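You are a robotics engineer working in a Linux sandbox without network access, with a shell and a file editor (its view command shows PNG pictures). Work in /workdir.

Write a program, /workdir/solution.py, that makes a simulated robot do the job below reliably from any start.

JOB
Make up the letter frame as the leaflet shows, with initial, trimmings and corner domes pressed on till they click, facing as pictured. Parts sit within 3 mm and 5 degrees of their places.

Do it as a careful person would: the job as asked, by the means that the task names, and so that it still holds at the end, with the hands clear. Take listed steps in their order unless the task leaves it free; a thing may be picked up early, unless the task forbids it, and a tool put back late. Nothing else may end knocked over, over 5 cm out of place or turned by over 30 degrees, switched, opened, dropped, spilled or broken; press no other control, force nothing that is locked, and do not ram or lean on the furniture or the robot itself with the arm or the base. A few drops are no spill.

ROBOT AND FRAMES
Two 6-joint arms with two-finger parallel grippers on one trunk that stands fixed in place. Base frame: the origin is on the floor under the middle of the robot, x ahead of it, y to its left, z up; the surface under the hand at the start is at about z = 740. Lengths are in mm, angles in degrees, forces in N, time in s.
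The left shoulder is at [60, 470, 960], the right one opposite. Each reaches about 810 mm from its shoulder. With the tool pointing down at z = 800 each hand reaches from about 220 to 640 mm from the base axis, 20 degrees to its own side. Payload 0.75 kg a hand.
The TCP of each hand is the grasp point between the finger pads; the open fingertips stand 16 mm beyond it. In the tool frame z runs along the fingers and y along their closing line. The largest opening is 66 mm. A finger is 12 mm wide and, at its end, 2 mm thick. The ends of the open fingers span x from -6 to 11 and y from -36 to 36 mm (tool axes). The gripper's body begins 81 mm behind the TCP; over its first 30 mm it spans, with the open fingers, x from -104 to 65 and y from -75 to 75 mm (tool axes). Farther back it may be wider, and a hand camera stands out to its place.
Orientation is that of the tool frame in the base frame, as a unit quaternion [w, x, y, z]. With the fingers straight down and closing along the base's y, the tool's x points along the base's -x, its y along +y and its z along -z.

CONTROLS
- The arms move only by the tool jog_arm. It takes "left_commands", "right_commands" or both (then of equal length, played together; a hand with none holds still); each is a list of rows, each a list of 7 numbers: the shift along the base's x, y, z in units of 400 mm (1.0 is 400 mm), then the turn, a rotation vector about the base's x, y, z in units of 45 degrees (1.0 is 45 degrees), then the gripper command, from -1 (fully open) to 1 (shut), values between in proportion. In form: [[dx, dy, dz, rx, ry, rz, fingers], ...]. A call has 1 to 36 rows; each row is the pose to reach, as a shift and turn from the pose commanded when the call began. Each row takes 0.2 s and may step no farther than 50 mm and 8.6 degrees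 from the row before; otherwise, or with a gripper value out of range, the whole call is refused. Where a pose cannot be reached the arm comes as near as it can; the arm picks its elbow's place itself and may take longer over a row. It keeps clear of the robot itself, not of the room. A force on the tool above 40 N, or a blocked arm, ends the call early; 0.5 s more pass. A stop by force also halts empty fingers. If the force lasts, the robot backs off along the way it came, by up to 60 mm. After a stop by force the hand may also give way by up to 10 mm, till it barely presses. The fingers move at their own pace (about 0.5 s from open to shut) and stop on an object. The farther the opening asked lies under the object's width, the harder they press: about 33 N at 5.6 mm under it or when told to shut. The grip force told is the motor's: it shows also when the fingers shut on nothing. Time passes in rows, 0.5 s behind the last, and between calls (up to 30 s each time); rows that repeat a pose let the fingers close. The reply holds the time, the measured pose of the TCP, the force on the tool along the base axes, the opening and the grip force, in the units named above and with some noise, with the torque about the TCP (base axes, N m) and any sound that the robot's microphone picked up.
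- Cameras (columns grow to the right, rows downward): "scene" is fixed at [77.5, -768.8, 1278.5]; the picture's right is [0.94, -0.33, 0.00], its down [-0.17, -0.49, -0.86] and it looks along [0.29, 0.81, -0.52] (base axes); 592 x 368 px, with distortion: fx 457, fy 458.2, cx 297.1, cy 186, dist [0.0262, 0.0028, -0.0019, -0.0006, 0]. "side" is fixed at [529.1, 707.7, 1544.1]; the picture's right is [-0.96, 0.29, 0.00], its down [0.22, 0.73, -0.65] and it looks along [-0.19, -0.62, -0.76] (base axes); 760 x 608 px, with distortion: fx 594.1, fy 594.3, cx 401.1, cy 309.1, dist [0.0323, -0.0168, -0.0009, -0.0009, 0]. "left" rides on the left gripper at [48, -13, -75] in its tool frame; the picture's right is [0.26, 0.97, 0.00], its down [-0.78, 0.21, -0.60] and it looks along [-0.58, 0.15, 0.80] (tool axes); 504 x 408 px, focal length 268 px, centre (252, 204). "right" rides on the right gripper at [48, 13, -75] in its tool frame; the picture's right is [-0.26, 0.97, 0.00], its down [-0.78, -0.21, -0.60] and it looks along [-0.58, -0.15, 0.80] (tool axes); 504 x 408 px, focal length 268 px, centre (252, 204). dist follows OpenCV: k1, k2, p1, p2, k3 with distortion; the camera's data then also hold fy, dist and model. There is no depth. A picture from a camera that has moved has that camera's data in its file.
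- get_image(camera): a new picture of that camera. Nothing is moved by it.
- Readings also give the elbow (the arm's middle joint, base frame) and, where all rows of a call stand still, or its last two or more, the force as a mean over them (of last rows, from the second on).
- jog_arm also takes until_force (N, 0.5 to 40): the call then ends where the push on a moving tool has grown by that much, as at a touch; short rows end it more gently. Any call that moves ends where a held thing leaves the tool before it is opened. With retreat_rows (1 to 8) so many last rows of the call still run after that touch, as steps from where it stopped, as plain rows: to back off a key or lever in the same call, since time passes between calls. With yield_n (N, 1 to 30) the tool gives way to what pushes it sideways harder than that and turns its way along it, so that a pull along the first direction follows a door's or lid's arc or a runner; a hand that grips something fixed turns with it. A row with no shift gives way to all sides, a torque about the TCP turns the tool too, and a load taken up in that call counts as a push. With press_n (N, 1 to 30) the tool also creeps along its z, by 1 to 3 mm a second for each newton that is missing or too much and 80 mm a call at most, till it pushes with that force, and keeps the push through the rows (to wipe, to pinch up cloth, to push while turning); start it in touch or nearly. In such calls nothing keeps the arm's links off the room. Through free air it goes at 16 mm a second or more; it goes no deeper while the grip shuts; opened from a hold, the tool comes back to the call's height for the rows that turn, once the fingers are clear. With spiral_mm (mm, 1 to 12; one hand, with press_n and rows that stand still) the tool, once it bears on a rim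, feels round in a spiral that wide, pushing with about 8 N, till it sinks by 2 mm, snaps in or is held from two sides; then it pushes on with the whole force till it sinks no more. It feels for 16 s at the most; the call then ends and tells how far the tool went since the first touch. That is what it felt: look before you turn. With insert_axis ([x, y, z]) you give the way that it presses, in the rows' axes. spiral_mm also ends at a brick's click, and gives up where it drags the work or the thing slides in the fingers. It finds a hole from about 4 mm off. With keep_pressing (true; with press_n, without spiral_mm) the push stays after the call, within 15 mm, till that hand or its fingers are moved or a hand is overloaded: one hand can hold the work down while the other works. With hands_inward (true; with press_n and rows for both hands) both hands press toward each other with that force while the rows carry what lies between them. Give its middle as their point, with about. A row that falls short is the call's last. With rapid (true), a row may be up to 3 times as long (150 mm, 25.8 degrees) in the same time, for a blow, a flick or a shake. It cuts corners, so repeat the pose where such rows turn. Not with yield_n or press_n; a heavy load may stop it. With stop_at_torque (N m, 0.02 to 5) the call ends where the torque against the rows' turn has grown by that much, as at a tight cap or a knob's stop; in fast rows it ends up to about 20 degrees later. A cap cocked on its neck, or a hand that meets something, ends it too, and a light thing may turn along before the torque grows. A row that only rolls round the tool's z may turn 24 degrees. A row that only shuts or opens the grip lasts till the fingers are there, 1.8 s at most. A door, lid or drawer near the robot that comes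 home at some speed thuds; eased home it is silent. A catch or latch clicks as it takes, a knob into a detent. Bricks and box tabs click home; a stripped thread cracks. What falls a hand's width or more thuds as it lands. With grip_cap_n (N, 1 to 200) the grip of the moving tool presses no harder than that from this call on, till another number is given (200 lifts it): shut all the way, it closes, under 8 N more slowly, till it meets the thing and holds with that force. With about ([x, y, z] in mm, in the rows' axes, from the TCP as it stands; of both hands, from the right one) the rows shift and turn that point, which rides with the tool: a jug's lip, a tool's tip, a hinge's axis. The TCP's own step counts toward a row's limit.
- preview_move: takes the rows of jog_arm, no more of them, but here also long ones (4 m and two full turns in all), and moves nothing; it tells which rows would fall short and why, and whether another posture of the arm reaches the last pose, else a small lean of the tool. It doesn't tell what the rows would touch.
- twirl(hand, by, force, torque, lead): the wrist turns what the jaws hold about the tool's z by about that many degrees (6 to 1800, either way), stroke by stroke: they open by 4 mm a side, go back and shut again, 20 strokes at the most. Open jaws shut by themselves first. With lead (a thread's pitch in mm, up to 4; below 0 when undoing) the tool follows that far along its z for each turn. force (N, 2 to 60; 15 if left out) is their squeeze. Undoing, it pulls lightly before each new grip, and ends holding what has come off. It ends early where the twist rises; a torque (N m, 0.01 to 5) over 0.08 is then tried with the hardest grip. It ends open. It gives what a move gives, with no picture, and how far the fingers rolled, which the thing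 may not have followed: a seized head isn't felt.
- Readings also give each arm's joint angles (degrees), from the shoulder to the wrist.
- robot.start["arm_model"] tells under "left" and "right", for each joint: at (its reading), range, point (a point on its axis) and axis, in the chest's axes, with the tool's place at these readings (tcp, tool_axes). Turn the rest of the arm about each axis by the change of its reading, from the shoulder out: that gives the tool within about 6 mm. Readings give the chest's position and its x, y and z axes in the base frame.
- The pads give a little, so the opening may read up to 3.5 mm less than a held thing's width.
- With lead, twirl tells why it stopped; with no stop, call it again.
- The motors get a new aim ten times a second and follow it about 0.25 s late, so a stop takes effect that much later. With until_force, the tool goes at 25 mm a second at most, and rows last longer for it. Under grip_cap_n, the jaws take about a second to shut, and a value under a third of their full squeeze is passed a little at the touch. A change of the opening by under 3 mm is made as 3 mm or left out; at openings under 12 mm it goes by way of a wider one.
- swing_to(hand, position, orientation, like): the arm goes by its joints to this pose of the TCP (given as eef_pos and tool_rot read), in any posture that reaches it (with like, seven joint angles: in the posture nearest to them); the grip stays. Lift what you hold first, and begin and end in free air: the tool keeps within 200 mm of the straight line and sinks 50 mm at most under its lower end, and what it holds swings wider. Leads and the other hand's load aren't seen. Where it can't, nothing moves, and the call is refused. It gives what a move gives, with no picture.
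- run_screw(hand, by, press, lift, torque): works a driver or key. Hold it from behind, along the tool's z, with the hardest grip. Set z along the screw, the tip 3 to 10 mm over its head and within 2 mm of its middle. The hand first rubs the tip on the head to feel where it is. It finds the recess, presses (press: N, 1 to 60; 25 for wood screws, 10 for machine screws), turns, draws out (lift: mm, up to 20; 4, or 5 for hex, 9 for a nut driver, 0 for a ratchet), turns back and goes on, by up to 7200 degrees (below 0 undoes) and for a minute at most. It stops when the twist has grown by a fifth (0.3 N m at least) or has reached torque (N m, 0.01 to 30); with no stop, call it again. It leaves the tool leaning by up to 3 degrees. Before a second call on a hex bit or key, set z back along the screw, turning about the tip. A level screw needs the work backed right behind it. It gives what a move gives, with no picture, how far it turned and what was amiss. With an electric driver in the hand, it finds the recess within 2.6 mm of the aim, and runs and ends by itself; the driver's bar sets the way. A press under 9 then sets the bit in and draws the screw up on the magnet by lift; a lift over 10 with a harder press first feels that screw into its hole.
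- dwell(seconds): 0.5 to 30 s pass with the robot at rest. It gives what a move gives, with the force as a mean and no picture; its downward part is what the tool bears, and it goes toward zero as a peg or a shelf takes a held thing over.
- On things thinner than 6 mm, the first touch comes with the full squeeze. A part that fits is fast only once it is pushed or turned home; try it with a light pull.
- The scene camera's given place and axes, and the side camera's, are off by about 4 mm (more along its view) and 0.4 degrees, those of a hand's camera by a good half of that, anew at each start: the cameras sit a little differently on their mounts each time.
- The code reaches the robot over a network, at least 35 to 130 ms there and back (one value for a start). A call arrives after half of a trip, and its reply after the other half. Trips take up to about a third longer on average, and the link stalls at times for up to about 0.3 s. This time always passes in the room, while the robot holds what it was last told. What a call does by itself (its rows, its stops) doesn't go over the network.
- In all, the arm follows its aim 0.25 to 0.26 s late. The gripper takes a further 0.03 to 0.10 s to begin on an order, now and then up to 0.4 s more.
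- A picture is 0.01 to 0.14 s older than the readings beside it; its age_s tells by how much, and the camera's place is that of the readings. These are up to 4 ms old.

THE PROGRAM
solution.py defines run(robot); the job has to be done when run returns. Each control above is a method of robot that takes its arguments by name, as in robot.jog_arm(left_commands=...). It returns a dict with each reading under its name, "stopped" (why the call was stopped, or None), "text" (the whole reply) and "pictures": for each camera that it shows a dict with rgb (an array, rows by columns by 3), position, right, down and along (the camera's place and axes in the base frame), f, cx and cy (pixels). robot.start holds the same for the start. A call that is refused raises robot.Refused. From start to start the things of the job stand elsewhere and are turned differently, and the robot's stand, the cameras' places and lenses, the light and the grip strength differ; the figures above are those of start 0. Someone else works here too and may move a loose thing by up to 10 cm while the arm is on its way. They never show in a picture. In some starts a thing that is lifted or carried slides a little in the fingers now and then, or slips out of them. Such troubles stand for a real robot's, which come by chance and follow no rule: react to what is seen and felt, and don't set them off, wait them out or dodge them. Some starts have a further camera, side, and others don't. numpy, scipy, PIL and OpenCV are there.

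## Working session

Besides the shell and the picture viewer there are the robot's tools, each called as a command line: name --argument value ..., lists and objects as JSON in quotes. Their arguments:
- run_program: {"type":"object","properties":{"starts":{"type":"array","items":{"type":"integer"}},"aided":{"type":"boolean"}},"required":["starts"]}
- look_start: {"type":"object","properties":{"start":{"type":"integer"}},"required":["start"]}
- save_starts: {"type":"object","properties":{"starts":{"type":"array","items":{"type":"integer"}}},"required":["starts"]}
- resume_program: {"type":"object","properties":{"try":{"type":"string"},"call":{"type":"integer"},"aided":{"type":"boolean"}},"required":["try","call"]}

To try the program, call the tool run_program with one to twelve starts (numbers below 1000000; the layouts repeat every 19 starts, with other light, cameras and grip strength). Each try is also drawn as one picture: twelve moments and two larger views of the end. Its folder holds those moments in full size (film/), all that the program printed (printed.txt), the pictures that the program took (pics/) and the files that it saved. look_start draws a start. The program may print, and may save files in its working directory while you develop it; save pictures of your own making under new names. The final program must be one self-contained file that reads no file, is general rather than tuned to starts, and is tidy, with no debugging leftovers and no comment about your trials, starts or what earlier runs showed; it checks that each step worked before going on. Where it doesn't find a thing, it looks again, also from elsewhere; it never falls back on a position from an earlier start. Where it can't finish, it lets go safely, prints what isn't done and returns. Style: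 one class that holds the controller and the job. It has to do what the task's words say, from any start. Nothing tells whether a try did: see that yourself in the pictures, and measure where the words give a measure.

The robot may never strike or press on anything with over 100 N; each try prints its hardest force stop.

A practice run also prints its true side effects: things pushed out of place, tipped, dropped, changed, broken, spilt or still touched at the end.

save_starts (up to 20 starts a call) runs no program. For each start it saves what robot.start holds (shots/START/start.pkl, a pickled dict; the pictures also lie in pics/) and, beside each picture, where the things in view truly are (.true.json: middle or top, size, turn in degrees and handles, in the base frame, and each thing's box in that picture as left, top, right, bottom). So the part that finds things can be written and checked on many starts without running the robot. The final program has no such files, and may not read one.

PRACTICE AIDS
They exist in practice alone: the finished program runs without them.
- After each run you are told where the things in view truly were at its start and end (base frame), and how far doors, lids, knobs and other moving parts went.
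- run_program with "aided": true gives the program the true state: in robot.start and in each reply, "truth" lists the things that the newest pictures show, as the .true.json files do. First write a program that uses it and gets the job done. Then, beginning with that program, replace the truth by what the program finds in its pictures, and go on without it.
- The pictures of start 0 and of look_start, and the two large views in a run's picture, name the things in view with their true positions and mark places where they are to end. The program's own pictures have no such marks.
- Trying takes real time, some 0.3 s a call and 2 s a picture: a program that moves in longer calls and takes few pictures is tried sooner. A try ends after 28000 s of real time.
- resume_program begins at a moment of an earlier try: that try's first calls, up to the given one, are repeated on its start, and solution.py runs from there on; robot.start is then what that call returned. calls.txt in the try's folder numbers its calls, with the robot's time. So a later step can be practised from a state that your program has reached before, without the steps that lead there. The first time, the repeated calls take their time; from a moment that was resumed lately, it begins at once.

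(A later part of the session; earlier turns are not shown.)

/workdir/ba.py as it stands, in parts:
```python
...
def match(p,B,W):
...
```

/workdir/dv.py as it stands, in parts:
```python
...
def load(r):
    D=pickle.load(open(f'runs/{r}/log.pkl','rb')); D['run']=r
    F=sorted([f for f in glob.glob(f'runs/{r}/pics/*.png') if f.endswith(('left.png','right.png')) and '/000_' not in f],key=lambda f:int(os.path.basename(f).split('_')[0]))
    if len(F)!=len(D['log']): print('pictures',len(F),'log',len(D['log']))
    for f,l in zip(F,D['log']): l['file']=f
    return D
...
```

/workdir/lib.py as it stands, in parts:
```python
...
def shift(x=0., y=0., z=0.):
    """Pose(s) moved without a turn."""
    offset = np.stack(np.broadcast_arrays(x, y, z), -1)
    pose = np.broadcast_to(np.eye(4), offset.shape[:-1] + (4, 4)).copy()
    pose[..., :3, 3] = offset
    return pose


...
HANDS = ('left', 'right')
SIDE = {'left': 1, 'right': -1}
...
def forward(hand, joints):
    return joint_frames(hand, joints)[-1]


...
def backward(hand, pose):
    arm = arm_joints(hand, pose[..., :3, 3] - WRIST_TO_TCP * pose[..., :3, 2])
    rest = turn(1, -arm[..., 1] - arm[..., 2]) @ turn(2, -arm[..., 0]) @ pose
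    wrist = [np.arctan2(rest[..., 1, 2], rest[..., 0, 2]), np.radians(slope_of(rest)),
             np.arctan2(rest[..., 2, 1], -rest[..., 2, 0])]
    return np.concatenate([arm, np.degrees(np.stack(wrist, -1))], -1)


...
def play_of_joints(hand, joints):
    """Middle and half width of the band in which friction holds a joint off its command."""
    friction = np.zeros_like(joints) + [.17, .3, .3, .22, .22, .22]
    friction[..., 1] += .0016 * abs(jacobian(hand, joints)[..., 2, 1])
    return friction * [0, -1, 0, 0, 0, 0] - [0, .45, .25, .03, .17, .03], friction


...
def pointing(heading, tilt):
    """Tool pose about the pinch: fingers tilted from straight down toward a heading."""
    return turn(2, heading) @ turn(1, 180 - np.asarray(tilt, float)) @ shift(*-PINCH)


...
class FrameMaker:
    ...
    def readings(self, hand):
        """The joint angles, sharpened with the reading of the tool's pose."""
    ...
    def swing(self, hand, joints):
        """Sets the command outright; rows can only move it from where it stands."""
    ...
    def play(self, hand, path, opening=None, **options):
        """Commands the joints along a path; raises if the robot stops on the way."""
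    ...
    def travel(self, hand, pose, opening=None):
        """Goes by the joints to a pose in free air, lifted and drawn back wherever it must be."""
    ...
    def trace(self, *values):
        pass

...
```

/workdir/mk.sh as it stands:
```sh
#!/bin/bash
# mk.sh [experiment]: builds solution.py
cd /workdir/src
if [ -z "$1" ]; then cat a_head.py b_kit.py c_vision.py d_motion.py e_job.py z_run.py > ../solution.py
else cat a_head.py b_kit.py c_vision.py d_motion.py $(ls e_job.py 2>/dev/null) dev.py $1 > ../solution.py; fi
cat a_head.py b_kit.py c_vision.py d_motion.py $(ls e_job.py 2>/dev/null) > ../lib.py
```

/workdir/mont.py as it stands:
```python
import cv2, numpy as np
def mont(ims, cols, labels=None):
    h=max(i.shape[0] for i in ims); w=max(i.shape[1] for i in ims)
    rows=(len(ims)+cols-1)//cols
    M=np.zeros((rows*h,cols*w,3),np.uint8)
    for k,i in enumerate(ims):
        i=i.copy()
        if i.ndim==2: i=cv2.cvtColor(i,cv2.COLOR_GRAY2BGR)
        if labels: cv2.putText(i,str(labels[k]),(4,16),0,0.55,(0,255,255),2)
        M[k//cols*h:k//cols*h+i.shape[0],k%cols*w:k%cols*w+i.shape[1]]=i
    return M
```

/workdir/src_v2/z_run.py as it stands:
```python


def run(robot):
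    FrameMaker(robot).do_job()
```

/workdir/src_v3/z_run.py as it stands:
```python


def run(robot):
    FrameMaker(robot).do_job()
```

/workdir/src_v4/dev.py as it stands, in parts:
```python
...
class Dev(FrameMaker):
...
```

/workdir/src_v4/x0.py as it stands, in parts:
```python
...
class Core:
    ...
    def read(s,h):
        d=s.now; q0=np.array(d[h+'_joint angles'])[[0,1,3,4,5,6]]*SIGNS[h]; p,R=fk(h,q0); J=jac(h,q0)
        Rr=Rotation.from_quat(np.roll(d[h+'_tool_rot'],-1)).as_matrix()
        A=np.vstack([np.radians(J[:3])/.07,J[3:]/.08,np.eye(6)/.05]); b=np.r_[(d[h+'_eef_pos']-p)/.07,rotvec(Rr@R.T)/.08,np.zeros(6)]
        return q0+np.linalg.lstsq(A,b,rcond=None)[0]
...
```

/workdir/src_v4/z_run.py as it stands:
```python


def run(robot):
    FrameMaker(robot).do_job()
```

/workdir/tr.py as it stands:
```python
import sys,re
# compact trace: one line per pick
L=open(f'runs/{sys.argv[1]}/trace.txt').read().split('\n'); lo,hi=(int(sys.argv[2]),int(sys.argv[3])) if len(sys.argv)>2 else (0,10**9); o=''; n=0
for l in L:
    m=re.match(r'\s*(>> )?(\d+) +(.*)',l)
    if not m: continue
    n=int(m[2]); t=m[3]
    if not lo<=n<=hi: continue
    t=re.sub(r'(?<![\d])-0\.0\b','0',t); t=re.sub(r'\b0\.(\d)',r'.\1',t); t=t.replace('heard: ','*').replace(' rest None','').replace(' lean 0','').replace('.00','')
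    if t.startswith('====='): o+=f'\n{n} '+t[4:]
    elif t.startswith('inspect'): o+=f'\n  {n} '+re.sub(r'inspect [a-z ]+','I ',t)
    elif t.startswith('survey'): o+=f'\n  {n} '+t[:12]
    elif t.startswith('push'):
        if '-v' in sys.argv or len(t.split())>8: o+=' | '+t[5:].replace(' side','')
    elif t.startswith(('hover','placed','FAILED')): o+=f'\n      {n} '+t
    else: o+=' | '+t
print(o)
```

View /workdir/v.png

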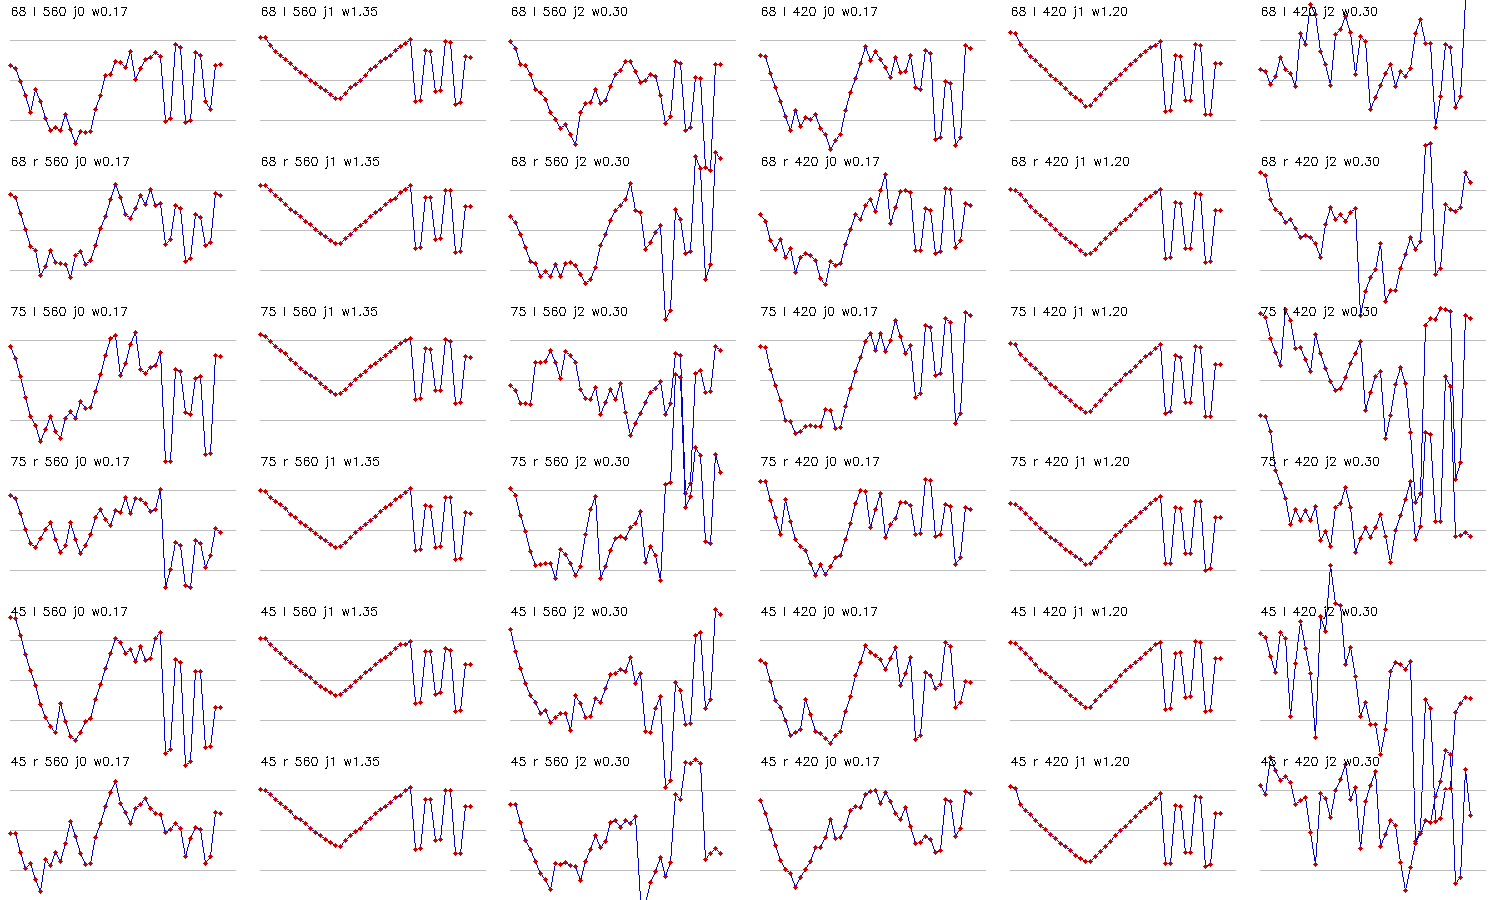

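```bash
cd /workdir; cat > t70.py <<'EOF'
from lib import *
import pickle
np.set_printoptions(precision=2,suppress=True,linewidth=220)
for s,h,x in ((45,'left',420),(75,'right',560)):
    R=pickle.load(open(f'runs/027_start{s}/fr.pkl','rb'))
    S=[r for r in R if r[0]==h and r[1]==x]; print(S[0][3])
    for r in S: print(r[2][0],(r[3]-S[0][3])[:3],(r[4]-S[0][3]))
EOF
python3 t70.py
```

```text
[-49.29  49.35  48.29  -0.03  82.68 -10.02]
r [0. 0. 0.] [-0.08  0.53 -0.1   0.05  0.12  0.1 ]
r [0. 0. 0.] [-0.07  0.57 -0.07  0.03  0.13  0.11]
r [-0.07 -0.14 -0.1 ] [-0.06  0.57 -0.03  0.04  0.07  0.11]
r [-0.14 -0.28 -0.2 ] [-0.05  0.58 -0.    0.02  0.1   0.11]
r [-0.21 -0.42 -0.3 ] [-0.09  0.59 -0.4   0.03  0.44  0.1 ]
r [-0.28 -0.56 -0.4 ] [-0.11  0.63 -0.46 -0.08  0.45  0.1 ]
r [-0.35 -0.7  -0.5 ] [-0.12  0.66  0.02 -0.08 -0.08  0.1 ]
r [-0.42 -0.84 -0.6 ] [-0.2   0.64 -0.47 -0.09  0.26  0.03]
r [-0.49 -0.98 -0.7 ] [-0.28  0.61 -0.89 -0.06  0.55  0.01]
r [-0.56 -1.12 -0.8 ] [-0.48  0.62 -0.79  0.06  0.23  0.02]
r [-0.63 -1.26 -0.9 ] [-0.48  0.6  -0.7   0.04  0.23  0.02]
r [-0.7 -1.4 -1. ] [-0.48  0.58 -0.32  0.06 -0.23  0.02]
r [-0.77 -1.54 -1.1 ] [-0.54  0.6  -1.33  0.02  0.45  0.11]
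r [-0.84 -1.68 -1.2 ] [-0.59  0.57 -1.31  0.03  0.39  0.12]
r [-0.91 -1.82 -1.3 ] [-0.64  0.56 -1.91  0.04  0.61  0.11]
r [-0.98 -1.96 -1.4 ] [-0.75  0.53 -1.72  0.03  0.39  0.12]
r [-0.98 -1.96 -1.4 ] [-0.76  0.53 -1.71  0.05  0.4   0.12]
r [-0.91 -1.82 -1.3 ] [-0.77  0.45 -1.17  0.05 -0.07  0.04]
r [-0.84 -1.68 -1.2 ] [-0.77  0.45 -1.2   0.06  0.32  0.04]
r [-0.77 -1.54 -1.1 ] [-0.79  0.44 -0.88  0.06  0.04  0.04]
r [-0.7 -1.4 -1. ] [-0.77  0.44 -0.47  0.03 -0.16  0.04]
r [-0.63 -1.26 -0.9 ] [-0.78  0.44 -0.48  0.06  0.01  0.04]
r [-0.56 -1.12 -0.8 ] [-0.68  0.4  -0.21  0.05 -0.18  0.1 ]
r [-0.49 -0.98 -0.7 ] [-0.6   0.39 -0.12  0.04 -0.17  0.02]
r [-0.42 -0.84 -0.6 ] [-0.51  0.42  0.21  0.03 -0.48  0.09]
r [-0.35 -0.7  -0.5 ] [-0.4   0.43  0.12 -0.07 -0.25  0.19]
r [-0.28 -0.56 -0.4 ] [-0.37  0.44 -0.22 -0.04 -0.    0.01]
r [-0.21 -0.42 -0.3 ] [-0.35  0.45 -0.18 -0.07 -0.1   0.02]
r [-0.14 -0.28 -0.2 ] [-0.12  0.45 -0.07 -0.05 -0.16  0.23]
r [-0.07 -0.14 -0.1 ] [-0.1   0.44  0.07 -0.06 -0.21  0.24]
r [0. 0. 0.] [-0.1   0.52  0.11  0.14 -0.17  0.02]
j [-1.05 -2.1  -1.5 ] [-0.8   0.46 -0.04  0.12 -0.45  0.03]
w [-1.05 -2.1  -1.5 ] [-0.81  0.43 -0.11  0.13 -0.5   0.03]
j [-0.21 -0.42 -0.3 ] [-0.24  0.43  0.1   0.02 -0.18  0.12]
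w [-0.21 -0.42 -0.3 ] [-0.23  0.41  0.16  0.03 -0.21  0.12]
j [-0.91 -1.82 -1.3 ] [-0.87  0.36  0.01  0.   -0.18  0.01]
w [-0.91 -1.82 -1.3 ] [-0.89  0.32 -0.01  0.04 -0.19  0.01]
j [-0.07 -0.14 -0.1 ] [-0.23  0.37  0.97  0.01 -0.44  0.09]
w [-0.07 -0.14 -0.1 ] [-0.21  0.37  0.96  0.02 -0.44  0.1 ]
j [-1.12 -2.24 -1.6 ] [-1.    0.36 -1.11  0.04  0.09  0.08]
w [-1.12 -2.24 -1.6 ] [-1.02  0.35 -1.17  0.04  0.14  0.1 ]
j [-0.35 -0.7  -0.5 ] [-0.35  0.32 -0.12  0.04 -0.19  0.2 ]
w [-0.35 -0.7  -0.5 ] [-0.34  0.3  -0.11  0.04 -0.18  0.2 ]
[41.55 45.12 63.08 -0.83 36.98  1.31]
r [0. 0. 0.] [-0.14  0.47 -0.06  0.13  0.12 -0.3 ]
r [0. 0. 0.] [-0.14  0.5  -0.01  0.14  0.08 -0.29]
r [-0.07 -0.14 -0.1 ] [-0.14  0.55  0.04  0.24  0.14 -0.41]
r [-0.14 -0.28 -0.2 ] [-0.14  0.56  0.06  0.24  0.15 -0.41]
r [-0.21 -0.42 -0.3 ] [-0.15  0.53  0.11  0.04  0.22  0.01]
r [-0.28 -0.56 -0.4 ] [-0.21  0.53  0.12  0.03  0.23  0.1 ]
r [-0.35 -0.7  -0.5 ] [-0.32  0.58  0.01  0.15  0.3  -0.19]
r [-0.42 -0.84 -0.6 ] [-0.42  0.53 -0.1   0.26  0.42 -0.39]
r [-0.49 -0.98 -0.7 ] [-0.52  0.56 -0.2   0.35  0.31 -0.58]
r [-0.56 -1.12 -0.8 ] [-0.52  0.54 -0.19  0.15  0.3  -0.19]
r [-0.63 -1.26 -0.9 ] [-0.54  0.52 -0.5   0.17  0.47 -0.17]
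r [-0.7 -1.4 -1. ] [-0.63  0.51 -0.57  0.32  0.11 -0.41]
r [-0.77 -1.54 -1.1 ] [-0.8   0.51 -0.6   0.53  0.2  -0.71]
r [-0.84 -1.68 -1.2 ] [-0.8   0.48 -0.61  0.36  0.2  -0.3 ]
r [-0.91 -1.82 -1.3 ] [-0.81  0.48 -0.77  0.36  0.27 -0.31]
r [-0.98 -1.96 -1.4 ] [-0.91  0.42 -1.12  0.37  0.67 -0.28]
r [-0.98 -1.96 -1.4 ] [-0.96  0.41 -1.3   0.33  0.69 -0.3 ]
r [-0.91 -1.82 -1.3 ] [-0.96  0.41 -1.3  -0.07  0.31 -0.21]
r [-0.84 -1.68 -1.2 ] [-0.93  0.37 -0.59 -0.06 -0.29 -0.2 ]
r [-0.77 -1.54 -1.1 ] [-0.82  0.36 -0.58 -0.08  0.03 -0.01]
r [-0.7 -1.4 -1. ] [-0.72  0.36 -0.6  -0.17  0.02  0.18]
r [-0.63 -1.26 -0.9 ] [-0.71  0.35 -0.59 -0.17  0.03  0.18]
r [-0.56 -1.12 -0.8 ] [-0.64  0.37 -0.5   0.06  0.22 -0.29]
r [-0.49 -0.98 -0.7 ] [-0.63  0.36 -0.39  0.06 -0.02 -0.08]
r [-0.42 -0.84 -0.6 ] [-0.49  0.34 -0.37 -0.05  0.22  0.21]
r [-0.35 -0.7  -0.5 ] [-0.48  0.35 -0.3   0.23  0.11 -0.31]
r [-0.28 -0.56 -0.4 ] [-0.41  0.37 -0.29  0.23  0.1  -0.21]
r [-0.21 -0.42 -0.3 ] [-0.32  0.37  0.19  0.14 -0.01 -0.01]
r [-0.14 -0.28 -0.2 ] [-0.22  0.39  0.18  0.04  0.08  0.2 ]
r [-0.07 -0.14 -0.1 ] [-0.16  0.39  0.34  0.23  0.02 -0.2 ]
r [0. 0. 0.] [-0.17  0.39  0.63  0.25  0.11 -0.28]
j [-1.05 -2.1  -1.5 ] [-0.8   0.39 -1.59 -0.28  0.71  0.19]
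w [-1.05 -2.1  -1.5 ] [-0.88  0.37 -1.61 -0.05  0.69 -0.08]
j [-0.21 -0.42 -0.3 ] [-0.16  0.55 -1.21 -0.25  0.62  0.4 ]
w [-0.21 -0.42 -0.3 ] [-0.15  0.58 -1.19 -0.25  0.62  0.4 ]
j [-0.91 -1.82 -1.3 ] [-0.67  0.56 -1.22 -0.16  0.6   0.3 ]
w [-0.91 -1.82 -1.3 ] [-0.66  0.56 -1.3  -0.17  0.6   0.3 ]
j [-0.07 -0.14 -0.1 ] [-0.02  0.57 -0.47 -0.16  0.63  0.48]
w [-0.07 -0.14 -0.1 ] [-0.01  0.58 -0.41 -0.16  0.59  0.48]
j [-1.12 -2.24 -1.6 ] [-0.96  0.58 -1.27 -0.25  0.55  0.2 ]
w [-1.12 -2.24 -1.6 ] [-1.01  0.52 -1.25 -0.02  0.62 -0.07]
j [-0.35 -0.7  -0.5 ] [-0.36  0.5  -0.82 -0.14  0.35  0.22]
w [-0.35 -0.7  -0.5 ] [-0.34  0.53 -0.68 -0.12  0.3   0.22]
```

```bash
cd /workdir; cat > src/e17.py <<'EOF'
def run(robot):
    b=Dev(robot); R=[]
    try:
        for hand in HANDS:
            pose = shift(290, 400 * SIDE[hand], 940) @ pointing(-10 * SIDE[hand], 0); b.swing(hand, backward(hand, pose))
        hand='left'
        b.travel(hand,shift(420,40*SIDE[hand],860)@pointing(-40*SIDE[hand],0)); base=b.aim[hand].copy()
        def rec(t): R.append((t,b.aim[hand]-base,b.readings(hand)-base,b.now['time_s']))
        for t,rows,step in (('zero',2,[0,0,0]),('el2',2,[0,0,.1]),('elswing',0,[0,0,.1]),('el1',1,[0,0,.1]),('el6',6,[0,0,.1]),('sh2',2,[0,.08,0]),('shswing',0,[0,.08,0]),('wa2',2,[.05,0,0]),('waswing',0,[.05,0,0])):
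            b.swing(hand,base+[-3,0,-3,0,0,0]); b.swing(hand,base); rec(t)
            for k in range(1,14):
                q=base+k*np.r_[step,0,0,0]
                if rows: b.play(hand,[q]*rows)
                else: b.swing(hand,q)
                rec(t)
    except Exception: traceback.print_exc()
    import itertools
    for t,g in itertools.groupby(R,lambda r:r[0]):
        g=list(g); print(t,'dt',round((g[-1][3]-g[0][3])/13,2))
        for j in (0,1,2,4): print('  ',j,' '.join(f'{r[2][j]:.2f}' for r in g))
EOF
./mk.sh e17.py
```

```text
(no output)
```

run_program --starts '[45]' --aided true

```text
start 45: the program ran to its end; ended at 143 s after 138 calls; force stops 0; side effects: none; picture: runs/028_start45/film.png
truly, at the start (base frame, mm): long moulding middle [487.0, 263.0, 746.0], turned -3.0 degrees; short moulding middle [443.0, 308.0, 746.0], turned 1.0 degrees; long moulding middle [427.0, 371.0, 746.0], turned -12.0 degrees; short moulding middle [411.0, 447.0, 746.0], turned 9.0 degrees; mount card middle [311.0, 135.0, 752.0], turned -20.0 degrees; dotted initial middle [320.0, 5.0, 746.0], turned 151.0 degrees; corner dome middle [377.0, -172.0, 751.0], turned -96.0 degrees; corner dome middle [357.0, -345.0, 751.0], turned -96.0 degrees; corner dome middle [430.0, -236.0, 751.0], turned -96.0 degrees; corner dome middle [483.0, -301.0, 751.0], turned -96.0 degrees; large rose middle [489.0, -243.0, 755.0], turned -96.0 degrees; large rose middle [364.0, -287.0, 755.0], turned -26.0 degrees; small rose middle [436.0, -179.0, 753.0], turned -66.0 degrees; small rose middle [536.0, -365.0, 753.0], turned 44.0 degrees; medium rose middle [417.0, -352.0, 754.0], turned -86.0 degrees; leaf sprig middle [562.0, -199.0, 753.0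], turned -46.0 degrees
truly, at the end (base frame, mm): long moulding middle [487.0, 263.0, 746.0], turned -3.0 degrees; short moulding middle [443.0, 308.0, 746.0], turned 1.0 degrees; long moulding middle [427.0, 371.0, 746.0], turned -12.0 degrees; short moulding middle [411.0, 447.0, 746.0], turned 9.0 degrees; mount card middle [311.0, 135.0, 752.0], turned -20.0 degrees; dotted initial middle [320.0, 5.0, 746.0], turned 151.0 degrees; corner dome middle [377.0, -172.0, 751.0], turned -96.0 degrees; corner dome middle [357.0, -345.0, 751.0], turned -96.0 degrees; corner dome middle [430.0, -236.0, 751.0], turned -96.0 degrees; corner dome middle [483.0, -301.0, 751.0], turned -96.0 degrees; large rose middle [489.0, -243.0, 755.0], turned -96.0 degrees; large rose middle [364.0, -287.0, 755.0], turned -26.0 degrees; small rose middle [436.0, -179.0, 753.0], turned -66.0 degrees; small rose middle [536.0, -365.0, 753.0], turned 44.0 degrees; medium rose middle [417.0, -352.0, 754.0], turned -86.0 degrees; leaf sprig middle [562.0, -199.0, 753.0], turned -46.0 degrees
98 0.99
   2 -0.03 0.53 0.60 0.61 0.89 0.88 0.89 0.91 1.32 1.32 1.31 1.43 1.50 1.51
   4 0.10 -0.15 -0.18 -0.17 -0.28 -0.21 -0.19 -0.19 -0.28 -0.28 -0.10 -0.09 -0.13 -0.12
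elswing dt 0.81
   0 -0.14 -0.08 -0.07 -0.08 -0.08 -0.06 -0.05 -0.06 -0.05 -0.03 -0.05 -0.04 -0.02 -0.02
   1 1.01 1.03 1.00 1.01 1.03 1.04 1.03 1.02 1.03 1.05 1.03 1.03 1.06 1.06
   2 0.13 0.12 0.56 0.71 1.08 0.90 0.89 1.16 1.17 1.60 1.58 1.60 1.48 1.48
   4 -0.10 -0.07 -0.11 -0.18 -0.40 0.03 0.02 -0.11 -0.11 -0.39 -0.20 -0.18 0.10 0.10
el1 dt 0.82
   0 -0.19 -0.10 -0.09 -0.09 -0.10 -0.11 -0.11 -0.08 -0.08 -0.07 -0.07 -0.09 -0.08 -0.08
   1 1.02 1.07 1.03 1.05 1.02 1.06 1.08 1.07 1.08 1.07 1.08 1.08 1.10 1.10
   2 0.21 0.29 0.71 0.74 0.81 0.78 1.19 1.06 1.07 1.08 1.08 1.41 1.41 1.41
   4 -0.06 -0.11 -0.18 -0.26 -0.29 -0.30 -0.31 0.06 0.06 0.07 0.06 -0.11 -0.10 -0.10
el6 dt 1.8
   0 -0.07 -0.04 -0.03 -0.03 0.02 0.02 0.02 -0.02 -0.00 -0.05 -0.02 -0.02 -0.01 -0.03
   1 1.05 1.09 1.09 1.09 1.14 1.13 1.11 1.14 1.12 1.15 1.12 1.11 1.12 1.14
   2 -0.10 0.36 0.85 1.00 0.58 0.56 0.78 0.89 1.10 1.28 1.63 1.69 1.73 1.27
   4 0.01 -0.05 -0.27 -0.31 0.30 0.29 0.20 0.10 -0.07 -0.19 -0.06 -0.07 -0.15 0.30
sh2 dt 1.01
   0 -0.08 -0.07 -0.09 -0.07 -0.07 -0.07 -0.07 -0.07 -0.06 -0.06 -0.06 -0.06 -0.06 -0.04
   1 1.15 1.18 1.13 1.18 1.18 1.19 1.19 1.20 1.20 1.20 1.24 1.25 1.38 1.63
   2 -0.04 -0.00 0.13 0.42 0.67 0.68 0.79 0.81 1.05 1.03 0.96 0.98 0.75 0.63
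   4 0.06 0.09 0.04 -0.28 -0.42 -0.42 -0.41 -0.41 -0.46 -0.47 -0.41 -0.40 -0.23 -0.15
shswing dt 0.8
   0 -0.10 -0.08 -0.09 -0.05 -0.05 -0.05 -0.03 -0.03 -0.02 -0.03 0.03 0.04 0.05 0.03
   1 1.71 1.75 1.72 1.75 1.74 1.71 1.75 1.75 1.75 1.74 1.74 1.73 1.73 1.77
   2 -0.63 -0.53 -0.38 0.01 0.29 0.39 0.78 0.78 0.77 0.78 0.76 0.47 0.39 0.32
   4 0.30 0.28 0.35 0.23 0.01 -0.08 -0.43 -0.43 -0.43 -0.31 -0.31 0.09 0.09 0.11
wa2 dt 1.01
   0 -0.11 -0.01 0.05 0.12 0.19 0.24 0.25 0.27 0.28 0.32 0.40 0.40 0.46 0.51
   1 1.73 1.74 1.72 1.72 1.68 1.69 1.68 1.64 1.64 1.64 1.65 1.66 1.67 1.64
   2 -0.23 0.24 0.28 0.32 0.39 0.36 0.37 0.41 0.35 0.23 0.19 0.12 -0.01 -0.11
   4 0.09 -0.03 -0.07 -0.04 -0.10 -0.13 -0.12 0.02 0.06 0.23 0.20 0.23 0.30 0.29
waswing dt 0.81
   0 -0.21 -0.17 0.07 0.07 0.15 0.16 0.24 0.25 0.30 0.36 0.42 0.44 0.52 0.53
   1 1.62 1.65 1.62 1.63 1.62 1.61 1.61 1.61 1.59 1.60 1.61 1.60 1.58 1.58
   2 -0.69 -0.57 -0.30 -0.29 -0.25 -0.19 -0.01 0.00 0.04 0.01 0.01 0.00 0.02 0.03
   4 0.24 0.24 0.24 0.24 0.26 0.24 0.22 0.23 0.21 0.19 0.19 0.18 0.20 0.21
```

```bash
cd /workdir; head -12 runs/028_start45/printed.txt
```

```text
zero dt 1.0
   0 -0.09 -0.02 -0.02 -0.02 -0.01 0.00 0.01 0.01 0.02 0.03 0.03 0.05 0.06 0.06
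   1 0.58 0.70 0.73 0.75 0.76 0.76 0.79 0.79 0.83 0.82 0.85 0.84 0.85 0.87
   2 -0.38 -0.39 -0.39 -0.37 -0.34 -0.29 -0.27 -0.25 -0.27 -0.22 -0.23 -0.20 -0.19 -0.18
   4 0.14 0.18 0.22 0.15 0.17 0.20 0.22 0.23 0.24 0.22 0.27 0.31 0.32 0.32
el2 dt 1.01
   0 -0.09 -0.04 -0.02 -0.02 -0.03 -0.04 -0.04 -0.03 -0.03 -0.03 -0.04 -0.02 -0.04 -0.05
   1 0.91 0.92 0.90 0.91 0.93 0.94 0.95 0.96 0.97 0.97 0.97 0.99 0.98 0.99
   2 -0.03 0.53 0.60 0.61 0.89 0.88 0.89 0.91 1.32 1.32 1.31 1.43 1.50 1.51
   4 0.10 -0.15 -0.18 -0.17 -0.28 -0.21 -0.19 -0.19 -0.28 -0.28 -0.10 -0.09 -0.13 -0.12
elswing dt 0.81
   0 -0.14 -0.08 -0.07 -0.08 -0.08 -0.06 -0.05 -0.06 -0.05 -0.03 -0.05 -0.04 -0.02 -0.02
```

```bash
cd /workdir; cat > t71.py <<'EOF'
from lib import *
np.set_printoptions(precision=2,suppress=True,linewidth=220)
h='left'; e=backward(h,shift(420,40,860)@pointing(-40,0)); base=e+play_of_joints(h,e)[0]; print(base)
L=open('runs/028_start45/printed.txt').read().splitlines(); D={L[i].split()[0]:np.array([[float(x) for x in L[i+k].split()[1:]] for k in range(1,5)]) for i in range(0,45,5)}
for t,step in (('elswing',[0,0,.1]),('shswing',[0,.08,0]),('waswing',[.05,0,0]),('el2',[0,0,.1]),('el1',[0,0,.1]),('el6',[0,0,.1])):
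    Q=base+np.arange(14)[:,None]*np.r_[step,0,0,0]; P=forward(h,Q); print(t); print(' read-aim',D[t][2]-(Q-base)[:,2]); print(' wrist   ',D[t][3])
    for g in (1,2):
        R=P.copy(); R[:,:3,3]=np.round(P[:,:3,3]/g)*g; print(' grid',g,'  ',(backward(h,R)-Q)[:,2])
EOF
python3 t71.py
```

```text
[-49.99  47.95  47.29  -0.03  82.68 -10.02]
elswing
 read-aim [0.13 0.02 0.36 0.41 0.68 0.4  0.29 0.46 0.37 0.7  0.58 0.5  0.28 0.18]
 wrist    [-0.1  -0.07 -0.11 -0.18 -0.4   0.03  0.02 -0.11 -0.11 -0.39 -0.2  -0.18  0.1   0.1 ]
 grid 1    [-0.03  0.25 -0.06 -0.23  0.29  0.12 -0.05  0.09  0.29 -0.01 -0.19 -0.05  0.15 -0.15]
 grid 2    [-0.42 -0.73  0.    0.6   0.29 -0.01 -0.05 -0.36 -0.67  0.19  0.63  0.33  0.02 -0.03]
shswing
 read-aim [-0.63 -0.53 -0.38  0.01  0.29  0.39  0.78  0.78  0.77  0.78  0.76  0.47  0.39  0.32]
 wrist    [ 0.3   0.28  0.35  0.23  0.01 -0.08 -0.43 -0.43 -0.43 -0.31 -0.31  0.09  0.09  0.11]
 grid 1    [-0.03 -0.06  0.36  0.33  0.16  0.13  0.09  0.06  0.02 -0.15 -0.18 -0.22 -0.26 -0.3 ]
 grid 2    [-0.42 -0.31 -0.48 -0.65 -0.55 -0.72 -0.62 -0.79  0.73  0.82  0.65  0.74  0.58  0.41]
waswing
 read-aim [-0.69 -0.57 -0.3  -0.29 -0.25 -0.19 -0.01  0.    0.04  0.01  0.01  0.    0.02  0.03]
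 wrist    [0.24 0.24 0.24 0.24 0.26 0.24 0.22 0.23 0.21 0.19 0.19 0.18 0.2  0.21]
 grid 1    [-0.03  0.04  0.04 -0.34  0.11  0.11 -0.27  0.18 -0.21 -0.21  0.25 -0.14 -0.14  0.31]
 grid 2    [-0.42 -0.42  0.49  0.49 -0.27 -0.27 -0.27 -0.27 -0.27  0.63 -0.14 -0.14 -0.14 -0.14]
el2
 read-aim [-0.03  0.43  0.4   0.31  0.49  0.38  0.29  0.21  0.52  0.42  0.31  0.33  0.3   0.21]
 wrist    [ 0.1  -0.15 -0.18 -0.17 -0.28 -0.21 -0.19 -0.19 -0.28 -0.28 -0.1  -0.09 -0.13 -0.12]
 grid 1    [-0.03  0.25 -0.06 -0.23  0.29  0.12 -0.05  0.09  0.29 -0.01 -0.19 -0.05  0.15 -0.15]
 grid 2    [-0.42 -0.73  0.    0.6   0.29 -0.01 -0.05 -0.36 -0.67  0.19  0.63  0.33  0.02 -0.03]
el1
 read-aim [0.21 0.19 0.51 0.44 0.41 0.28 0.59 0.36 0.27 0.18 0.08 0.31 0.21 0.11]
 wrist    [-0.06 -0.11 -0.18 -0.26 -0.29 -0.3  -0.31  0.06  0.06  0.07  0.06 -0.11 -0.1  -0.1 ]
 grid 1    [-0.03  0.25 -0.06 -0.23  0.29  0.12 -0.05  0.09  0.29 -0.01 -0.19 -0.05  0.15 -0.15]
 grid 2    [-0.42 -0.73  0.    0.6   0.29 -0.01 -0.05 -0.36 -0.67  0.19  0.63  0.33  0.02 -0.03]
el6
 read-aim [-0.1   0.26  0.65  0.7   0.18  0.06  0.18  0.19  0.3   0.38  0.63  0.59  0.53 -0.03]
 wrist    [ 0.01 -0.05 -0.27 -0.31  0.3   0.29  0.2   0.1  -0.07 -0.19 -0.06 -0.07 -0.15  0.3 ]
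 grid 1    [-0.03  0.25 -0.06 -0.23  0.29  0.12 -0.05  0.09  0.29 -0.01 -0.19 -0.05  0.15 -0.15]
 grid 2    [-0.42 -0.73  0.    0.6   0.29 -0.01 -0.05 -0.36 -0.67  0.19  0.63  0.33  0.02 -0.03]
```

```bash
cd /workdir; cat t66.py dv.py; time python3 t66.py | cut -c1-200 | head -70
```

```text
from dv import *
from st import picks,ev
ims=[]; R=[]
P=list(picks('025_*')); runs={}
for p in P:
    if p['rest'] or not ev(p,'set') or 'mould' in p['name'] or p['name'] in('card','initial','corner dome'): continue
    D=runs.setdefault(p['run'],None) or load('025_start'+p['run']); runs[p['run']]=D
    l=[l for l in D['log'] if l['n']>p['n'] and l['tag']=='set_on_pegs'][0]; v=view(D,l); u,w=map(float,p['place']); goal=D['board']@shift(u,w,0)
    peg=peg_shape(0,0,7); seen,sc=best_fit([v],peg,NEARBY@goal,[3,3,.01,.01,.01,.01],None,(3,2,1.3,.9,.7)); F=pinch_frame(v.tool); d=(inverse(F)@(seen-goal))[:2,3]
    s=ev(p,'set'); at=ev(p,'at'); ok=s[-1][2]<3.6
    R.append((p['run'],p['n'],p['name'],p['tilt'],sc,d,len(s),at[-1][:2] if ok else None,s[0][2]))
    if len(s)>1:
        print(p['run'],p['n'],p['name'][:8],p['hand'][0],p['tilt'],f'peg {sc:.2f}',d.round(1),len(s),'ok at',at[-1][:2] if ok else None,'first',s[0][2])
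    if len(s)>2:
        c=project(v,moved(goal,np.array([[0,0,22.]])))[0]; im=draw(v,joined([peg,KINDS[l['held'][0]].shape],[goal,v.tool@l['held'][1]]),np.eye(4),130,2.6,c,f"{p['run']} {p['n']}"); ims.append(im)
A=np.array([r[5] for r in R if r[6]==1 and r[4]>.5]); print('first-try',len(A),'of',sum(r[6]==1 for r in R),A.mean(0),A.std(0))
pickle.dump(R,open('r66.pkl','wb')); cv2.imwrite('v.png',np.vstack([np.hstack(ims[:3]),np.hstack(ims[3:6])]))
from lib import *
import pickle,sys,glob,time,os
from mont import mont
np.set_printoptions(precision=2,suppress=True,linewidth=220)
def load(r):
    D=pickle.load(open(f'runs/{r}/log.pkl','rb')); D['run']=r
    F=sorted([f for f in glob.glob(f'runs/{r}/pics/*.png') if f.endswith(('left.png','right.png')) and '/000_' not in f],key=lambda f:int(os.path.basename(f).split('_')[0]))
    if len(F)!=len(D['log']): print('pictures',len(F),'log',len(D['log']))
    for f,l in zip(F,D['log']): l['file']=f
    return D
def picture(D,l):
    return dict(rgb=cv2.imread(l['file'])[...,::-1],f=267.5,cx=252.,cy=204.)
def view(D,l):
    e=l.get('err',D['errors'][l['hand']]); h=l['hand']
    v=make_view(picture(D,l),camera_pose(h,l['q'],e),camera_mount(h,e),l['w']); v.tool=v.pose@inverse(camera_mount(h,e)); v.green=l.get('green',D.get('green',{}).get(h)); return v
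def draw(v,shape,pose,size=130,zoom=3,at=None,label=None):
    c=project(v,moved(pose,np.array([[0,0,6.]])))[0] if at is None else at
    M=np.array([[-zoom,0,size*zoom/2+zoom*c[0]],[0,-zoom,size*zoom/2+zoom*c[1]]]); im=np.uint8(cv2.warpAffine(255*(v.image[...,::-1]/255)**.8,M,(int(size*zoom),)*2,flags=cv2.INTER_CUBIC).clip(0,255))
    p,n=contour(v,shape,pose)
    for q in project(v,moved(pose,p))@M[:,:2].T+M[:,2]: cv2.circle(im,tuple(np.int32(q*8)),6,(255,0,255) if zoom<0 else (0,0,255),-1,cv2.LINE_AA,3)
    if label: cv2.putText(im,label,(3,14),0,.45,(0,255,255),1)
    return im
DATA=['013_start104','014_start107','014_start106','014_start100','014_start116']

def greens(D):
    D['green']={}; P=moved(D['board'],level_loop(list(product(range(-90,91,15),range(-70,71,14))),0))
    for h in HANDS:
        C=[]
        for l in D['log']:
            if l['tag']=='cal' and l['hand']==h:
                v=view(D,l); px=project(v,P); C.append(sample(v.image,px)[sample(v.clear,px)>0])
        D['green'][h]=np.median(np.vstack(C),0)

def recal(D):
    b=FrameMaker.__new__(FrameMaker); b.errors=dict(D['errors']); b.board=D['board']; b.sightings=list(D['sight']); b.fingertips={}
    for _ in range(2):
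        for h in HANDS:
            V=[view(D,l) for l in D['log'] if l['hand']==h and l['tag'] in('cal','calibrate') and l['w']>65]
            b.fingertips[h]=Record(pixels=fingertips_in(V,camera_mount(h,b.errors[h])),focal=267.5,centre=V[0].centre)
        b.adjust_calibration()
    D['old']=D['errors']; D['errors']=b.errors; D['board']=b.board
    for l in D['log']: l['old']=l.pop('err',None)
    return b
41 592 white be r 20.0 peg 0.72 [1.2 0. ] 2 ok at [1.3, 0.2] first 5.43
41 655 blue bea r 15.0 peg 0.83 [ 0.9 -0.8] 2 ok at [2.6, -0.9] first 5.92
42 330 white be r 35.0 peg 0.68 [1.3 0. ] 2 ok at [-0.1, -0.8] first 4.1
42 385 blue bea r 30.0 peg 0.80 [1.2 0.1] 2 ok at [3.6, 1.8] first 5.54
42 446 large ro r 40.0 peg 0.79 [ 1.4 -0.1] 3 ok at [-1.8, 1.2] first 4.34
43 612 yellow b r 15.0 peg 0.63 [1.3 0.3] 3 ok at [1.3, 0.4] first 6.67
44 521 white be r 20.0 peg 0.73 [ 0.7 -0.3] 2 ok at [3.1, 0.0] first 6.23
44 945 large ro r 35.0 peg 0.74 [ 0.8 -0.9] 2 ok at [3.3, -0.1] first 5.88
45 272 yellow b r 35.0 peg 0.76 [ 0.6 -0.3] 7 ok at None first 5.6
46 271 yellow b r 25.0 peg 0.68 [ 1.3 -0.4] 2 ok at [3.1, 0.2] first 5.72
53 900 butterfl l 35.0 peg 0.75 [ 0.4 -0.2] 2 ok at [-1.5, 0.1] first 8.71
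58 267 yellow b r 35.0 peg 0.69 [ 1.  -0.2] 7 ok at None first 8.02
58 490 white be r 30.0 peg 0.73 [ 1.6 -0.1] 7 ok at None first 6.26
58 651 white be r 30.0 peg 0.71 [1.4 0.4] 3 ok at [2.4, 0.4] first 7.1
68 522 large ro r 45.0 peg 0.72 [ 1.5 -0.2] 2 ok at [-1.6, -0.9] first 7.82
75 481 white be l 20.0 peg 0.75 [ 0.4 -0.3] 2 ok at [2.0, -0.2] first 5.24
75 678 large ro l 50.0 peg 0.73 [0.  1.3] 2 ok at [1.4, 0.8] first 6.48
75 1166 butterfl l 30.0 peg 0.73 [0.3 0.3] 2 ok at [2.7, -0.7] first 6.07
first-try 79 of 83 [ 0.53 -0.05] [0.64 0.48]
real	0m3.401s
user	0m3.182s
sys	0m0.089s
```

```bash
cd /workdir; python3 tr.py 025_start45 265 400 -v | cut -c1-170 | head -50; python3 tr.py 025_start58 260 620 -v | cut -c1-170 | grep -v '>>' | head -90
```

```text
 | unsure .59 [-.2 -.5 1.5] -.10
      268 placed .66 [-.3 -1.4 1.5] .06
268 = yellow bead [-30.0 -47.0] cpu 30
  272 I .50 .95 [422.5 -295.1 744.0] -57.54 [.5 -1.1] | plan right 1.94 tilt 35 rest (lean  False) | above right .93 [-.1 1.1] 1 | -.2/8 -.1/3 [.7 .8] | rise .71 | shut 1
      298 hover .65 [-.2 .1] -.48 - 16.70 | at [.0 -1.0 -.3] | 0/5 -.7/8 -.7/8 -1.1/10 -.8/1 [-.2 1.4] | set 0 0 5.60 1
      309 hover .62 [-.2 .1] -.43 - 16.70 | at [2.8 -.6 1.2] | -2.3/6 -2.5/8 -2.4/11 -2.6/13 -2.4/3 [.3 .6] | set 1.70 0 5.62 1
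      321 hover .64 [-.6 .2] 2.07 - 16.70 | at [-1.6 .3 .5] | -.3/8 -.3/10 -.3/12 .4/2 [.2 .4] | set -1.70 0 7.25 1
      341 hover .66 [-.6 .2] 2.48 - 16.70 | at [1.9 3.5 .5] | -.1/7 -.1/12 -.1/13 .1/2 [.2 .2] | set .50 1.70 7.39 1
      363 hover .64 [-.5 .1] 2.23  16.70 | at [1.4 -1.2 1.1] | -1.8/6 -1.8/6 -2.4/7 -2.5/9 -2.0/2 [-.2 .9] | set .50 -1.70 5.59 1
      375 hover .63 [-.5 .2] 1.81 - 16.70 | at [3.4 -.1 .0] | -.1/7 -.2/12 -.2/13 .8/2 [.7 1.6] | set 3.40 0 6.82 1
      396 hover .63 [-.5 .2] 2.47 - 16.70 | at [-2.7 .2 1.1]
 | unsure .57 [-.2 -.7 1.5] .01
      263 placed .65 [.2 -1.4 1.5] .18
263 = yellow bead [-30.0 -47.0] cpu 36
  267 I .44 .93 [463.2 -259.9 744.0] -41.05 [1.2 .1] | plan right 2.01 tilt 35 rest (lean  False) | above right .94 [.1 .9] 1 | -.1/10 -.1/5 [.0 .1] | rise 1.33 | shut 16
      292 hover .50 [-.1 0] -.40 - 16.80 | at [.5 -2.1 1.0] | .0/7 .1/10 .0/12 1.2/1 [.5 1.1] | set 0 0 8.02 1
      314 hover .47 [-.1 .1] -.11 - 16.80 | at [-.9 .4 .6] | -.1/6 -.1/8 -.1/12 .1/0 [.4 .7] | set -1.70 0 7.48 1
      329 hover .47 [0 .1] -.58 - 16.80 | at [2.7 1.7 1.1] | .0/7 -.1/12 -.2/15 -.3/2 [.4 1.0] | set 1.70 0 7.94 1
      351 hover .47 [.1 .3] -.88  16.80 | at [-.6 2.9 1.1] | -.1/9 -.2/13 -.2/14 -.2/2 [.9 .7] | set -.50 1.70 7.92 1
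      373 hover .47 [-.3 .5] .65 - 16.80 | at [1.3 -2.3 2.2] | -1.1/7 -1.1/6 -1.2/12 -1.2/13 -1.2/3 [.3 -.4] | set -.50 -1.70 8.04 1
      392 hover .48 [-.3 .5] .75 - 16.80 | at [-2.6 -.3 1.4] | -.1/8 -.1/10 -.1/12 .1/1 [.4 .8] | set -3.40 0 8.29 1
      407 hover .47 [-.1 .5] .52 - 16.80 | at [4.1 -.8 1.0] | 0/8 0/11 .1/12 .1/2 [-.4 1.0] | set 3.40 0 8.04 1
      419 hover .61 [-.3 .5] .84 - 16.80 | -1.3/5 -1.3/10 -1.3/4 [-.1 .4] | down 1.17
  437 I .46 .94 [463.5 -259.6 744.0] -61.53 [.3 .3] | plan right 2.70 tilt 35 rest (lean  False) | above right .93 [.9 1.0] 1 | -.1/6 -.1/5 [.3 .1] | rise 1.33 | shut 16.
      470 hover .53 [.1 .1] -1.05  16.80 | at [.6 .7 2.0] | *snap | -2.7/6 -7.0/4 -7.1/7 -7.3/10 -7.4/12 -7.5/14 -7.5/17 -8.2/15 -8.4/2 [1.4 .0] | set 0 0 .85 2
      487 placed .92 [-1.5 1.8 .0] 1
487 = white bead [.0 -47.0] cpu 39
  490 I .74 .93 [502.6 -134.7 744.0] -140.22 [.6 -.7] | plan right 1.23 tilt 30 rest (lean  False) | above right .96 [1.0 -.4] -1 | -.1/6 -.1/4 [.3 .1] | rise 1.29 | shut
      523 hover .80 [-.3 .1] .34  16.80 | at [-.1 -.9 0] | -.5/4 -.6/9 -.7/12 -.1/2 [.5 1.1] | set 0 0 6.26 2
      545 hover .79 [-.1 .0] -.13  16.80 | at [3.2 .3 3.1] | -3.9/8 -4.0/8 -4.3/12 -4.3/14 -4.4/6 [0 -.7] | set 1.70 0 5.79 2
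      557 hover .75 [-1.1 .3] 6.58 - 16.80 | at [-1.0 .3 .9] | -.2/5 -.3/10 -.4/11 .2/3 [.4 -.2] | set -1.70 0 7.55 2
      570 hover .73 [-.8 .1] 5.36 - 16.80 | at [.9 3.0 1.0] | -.1/7 -.1/10 -.1/14 .1/2 [.1 .6] | set .50 1.70 7.87 2
      586 hover .72 [-1.2 .3] 7.17 - 16.80 | at [1.3 -2.8 1.0] | 0/9 .0/11 0/14 .1/2 [.4 -.2] | set .50 -1.70 7.93 2
      608 hover .70 [-.8 .2] 5.02 - 16.80 | at [4.5 .6 1.4] | -.5/7 -.6/12 -.5/15 -.3/2 [.4 .1] | set 3.40 0 7.90 2
```

```bash
cd /workdir; grep -l spiral runs/*/solution.py src*/*.py *.py 2>/dev/null | head; grep -h -i -m3 'spiral' runs/*/printed.txt | cut -c1-250 | head -20; ls -d src*; ls *.md *.txt 2>/dev/null
```

```text
src
src_v1
src_v2
src_v3
src_v4
mock.txt
p1.txt
p2.txt
```

```bash
cd /workdir; python3 - <<'EOF'
import re
for l in open('runs/025_start68/trace.txt'):
    m=re.match(r'\s*(>> )?(\d+)',l)
    if m and (1388<=int(m[2])<=1452 or 1600<=int(m[2])<=1680 or 1049<=int(m[2])<=1072 or 1121<=int(m[2])<=1165): print(l.rstrip()[:200])
EOF
```

```text
1049 inspect butterfly 0.29 0.70 [390.5 2.1 740.0] -90.80 [0.5 -0.8]
1049 plan left 6.43 tilt 45.00 rest (lean 0.00 False)
1053 above left 0.53 [1.9 1.2] -0.31
1062    push -0.1/9 0.2/3 side [-0.1 -1.1]
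1062 rise 1.81
   >> 1066 stopped in row 4 (left hand): the held thing left the tool; the commanded pose is now the measured one
1066 STOP the left arm was stopped: stopped in row 4 (left hand): the held thing left the tool; the commanded pose is now the measured one
1121 askew 0.56 [444.3 2.1 745.6] 47.53 0.22
1121 truth ()
1121 plan right 109.64 tilt 55.00 rest ([390.0 3.0 740.0] -0.41)
1121 FAILED no grip brings the butterfly to its place
1121 ===== leaf sprig [59.0 -50.0] cpu 73
1125 inspect leaf sprig 0.55 0.71 [660.4 -216.7 744.0] -37.65 [0.4 3.3]
1125 plan right 17.32 tilt 40.00 rest (lean 0.00 False)
1129 above right 0.74 [-0.1 -0.5] -0.22
1147    push -2.0/6 -2.1/8 0.6/4 side [2.2 -0.1]
1147 rise -0.34
1157 shut 33.30 0.71 [-1.0 -0.8] -0.00
   >> 1160 stopped in row 3 (right hand): the held thing left the tool; the commanded pose is now the measured one
1160 STOP the right arm was stopped: stopped in row 3 (right hand): the held thing left the tool; the commanded pose is now the measured one
1388 survey False ((butterf [452.0 4.0 -58.0]) (leaf sp [556.0 -76.0 52.0]) (long mo [588.0 174.0 174.0]) (long mo [550.0 314.0 174.0]) (short m [480.0 234.0 179.0]) (short m [580.0 390.0 175.0]) (cor
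1388 FAILED the leaf sprig would not go on
1388 ===== long moulding [0.0 79.0] cpu 137
1393 inspect long moulding 0.77 0.79 [594.5 170.5 740.0] 173.27 [6.5 -3.5]
1393 plan left 47.33 tilt 35.00 rest (lean 24.00 True)
1396 above left 0.50 [-0.7 2.5] -0.14
1402    push -0.1/8 -0.1/4 side [0.1 -0.1]
1402 rise 0.65
1409 shut 21.30 0.65 [-0.1 -0.5] 0.14
1414 hover 0.61 [-0.0 -0.1] 0.09 0.21 21.30
1431    push -0.0/7 0.8/2 side [1.4 -0.4]
1432 felt 0.56
1434 hover 0.62 [0.2 1.5] -0.94 -0.17 21.30
1439 at [0.3 -0.6 -0.4]
1442    push -2.9/4 -4.2/4 -3.4/0 side [1.4 -1.3]
1442 set 0 0 14.36 9
1452 bedded 0.67 [-1.3 -1.1 -1.4 -1.3 -1.4 -1.4] 0.19
1452 ===== long moulding [0.0 -79.0] cpu 141
1601 inspect short moulding 0.81 0.72 [391.6 1.6 740.0] 119.49 [1.5 -1.4]
1601 plan right 1.95 tilt 20.00 rest (lean 0.00 False)
1605 above right 0.64 [-0.9 -0.9] 0.30
1622    push 0.1/6 0.3/2 side [1.0 0.8]
1622 rise 0.67
1634 shut 20.80 0.62 [0.4 0.5] 0.56
1640 hover 0.63 [-0.1 0.1] 0.05 -0.25 20.80
1655 at [1.5 1.7 3.2]
1662    push -2.2/6 -5.8/7 -8.1/8 -8.6/10 -8.6/13 -8.7/18 -8.5/7 side [-0.5 -1.8]
1662 set 0 0 7.51 9
1665 hover 0.60 [0.4 10.1] -10.09 -0.45 20.80
   >> 1666 stopped in row 21 (right hand): the held thing left the tool; the commanded pose is now the measured one
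1666 STOP the right arm was stopped: stopped in row 21 (right hand): the held thing left the tool; the commanded pose is now the measured one
1674 inspect short moulding 0.33 0.47 [571.3 -133.3 740.0] -2.40 [78.8 -124.6]
1677 inspect short moulding 0.84 0.80 [573.2 -133.4 740.0] -0.53 [1.9 -0.1]
```

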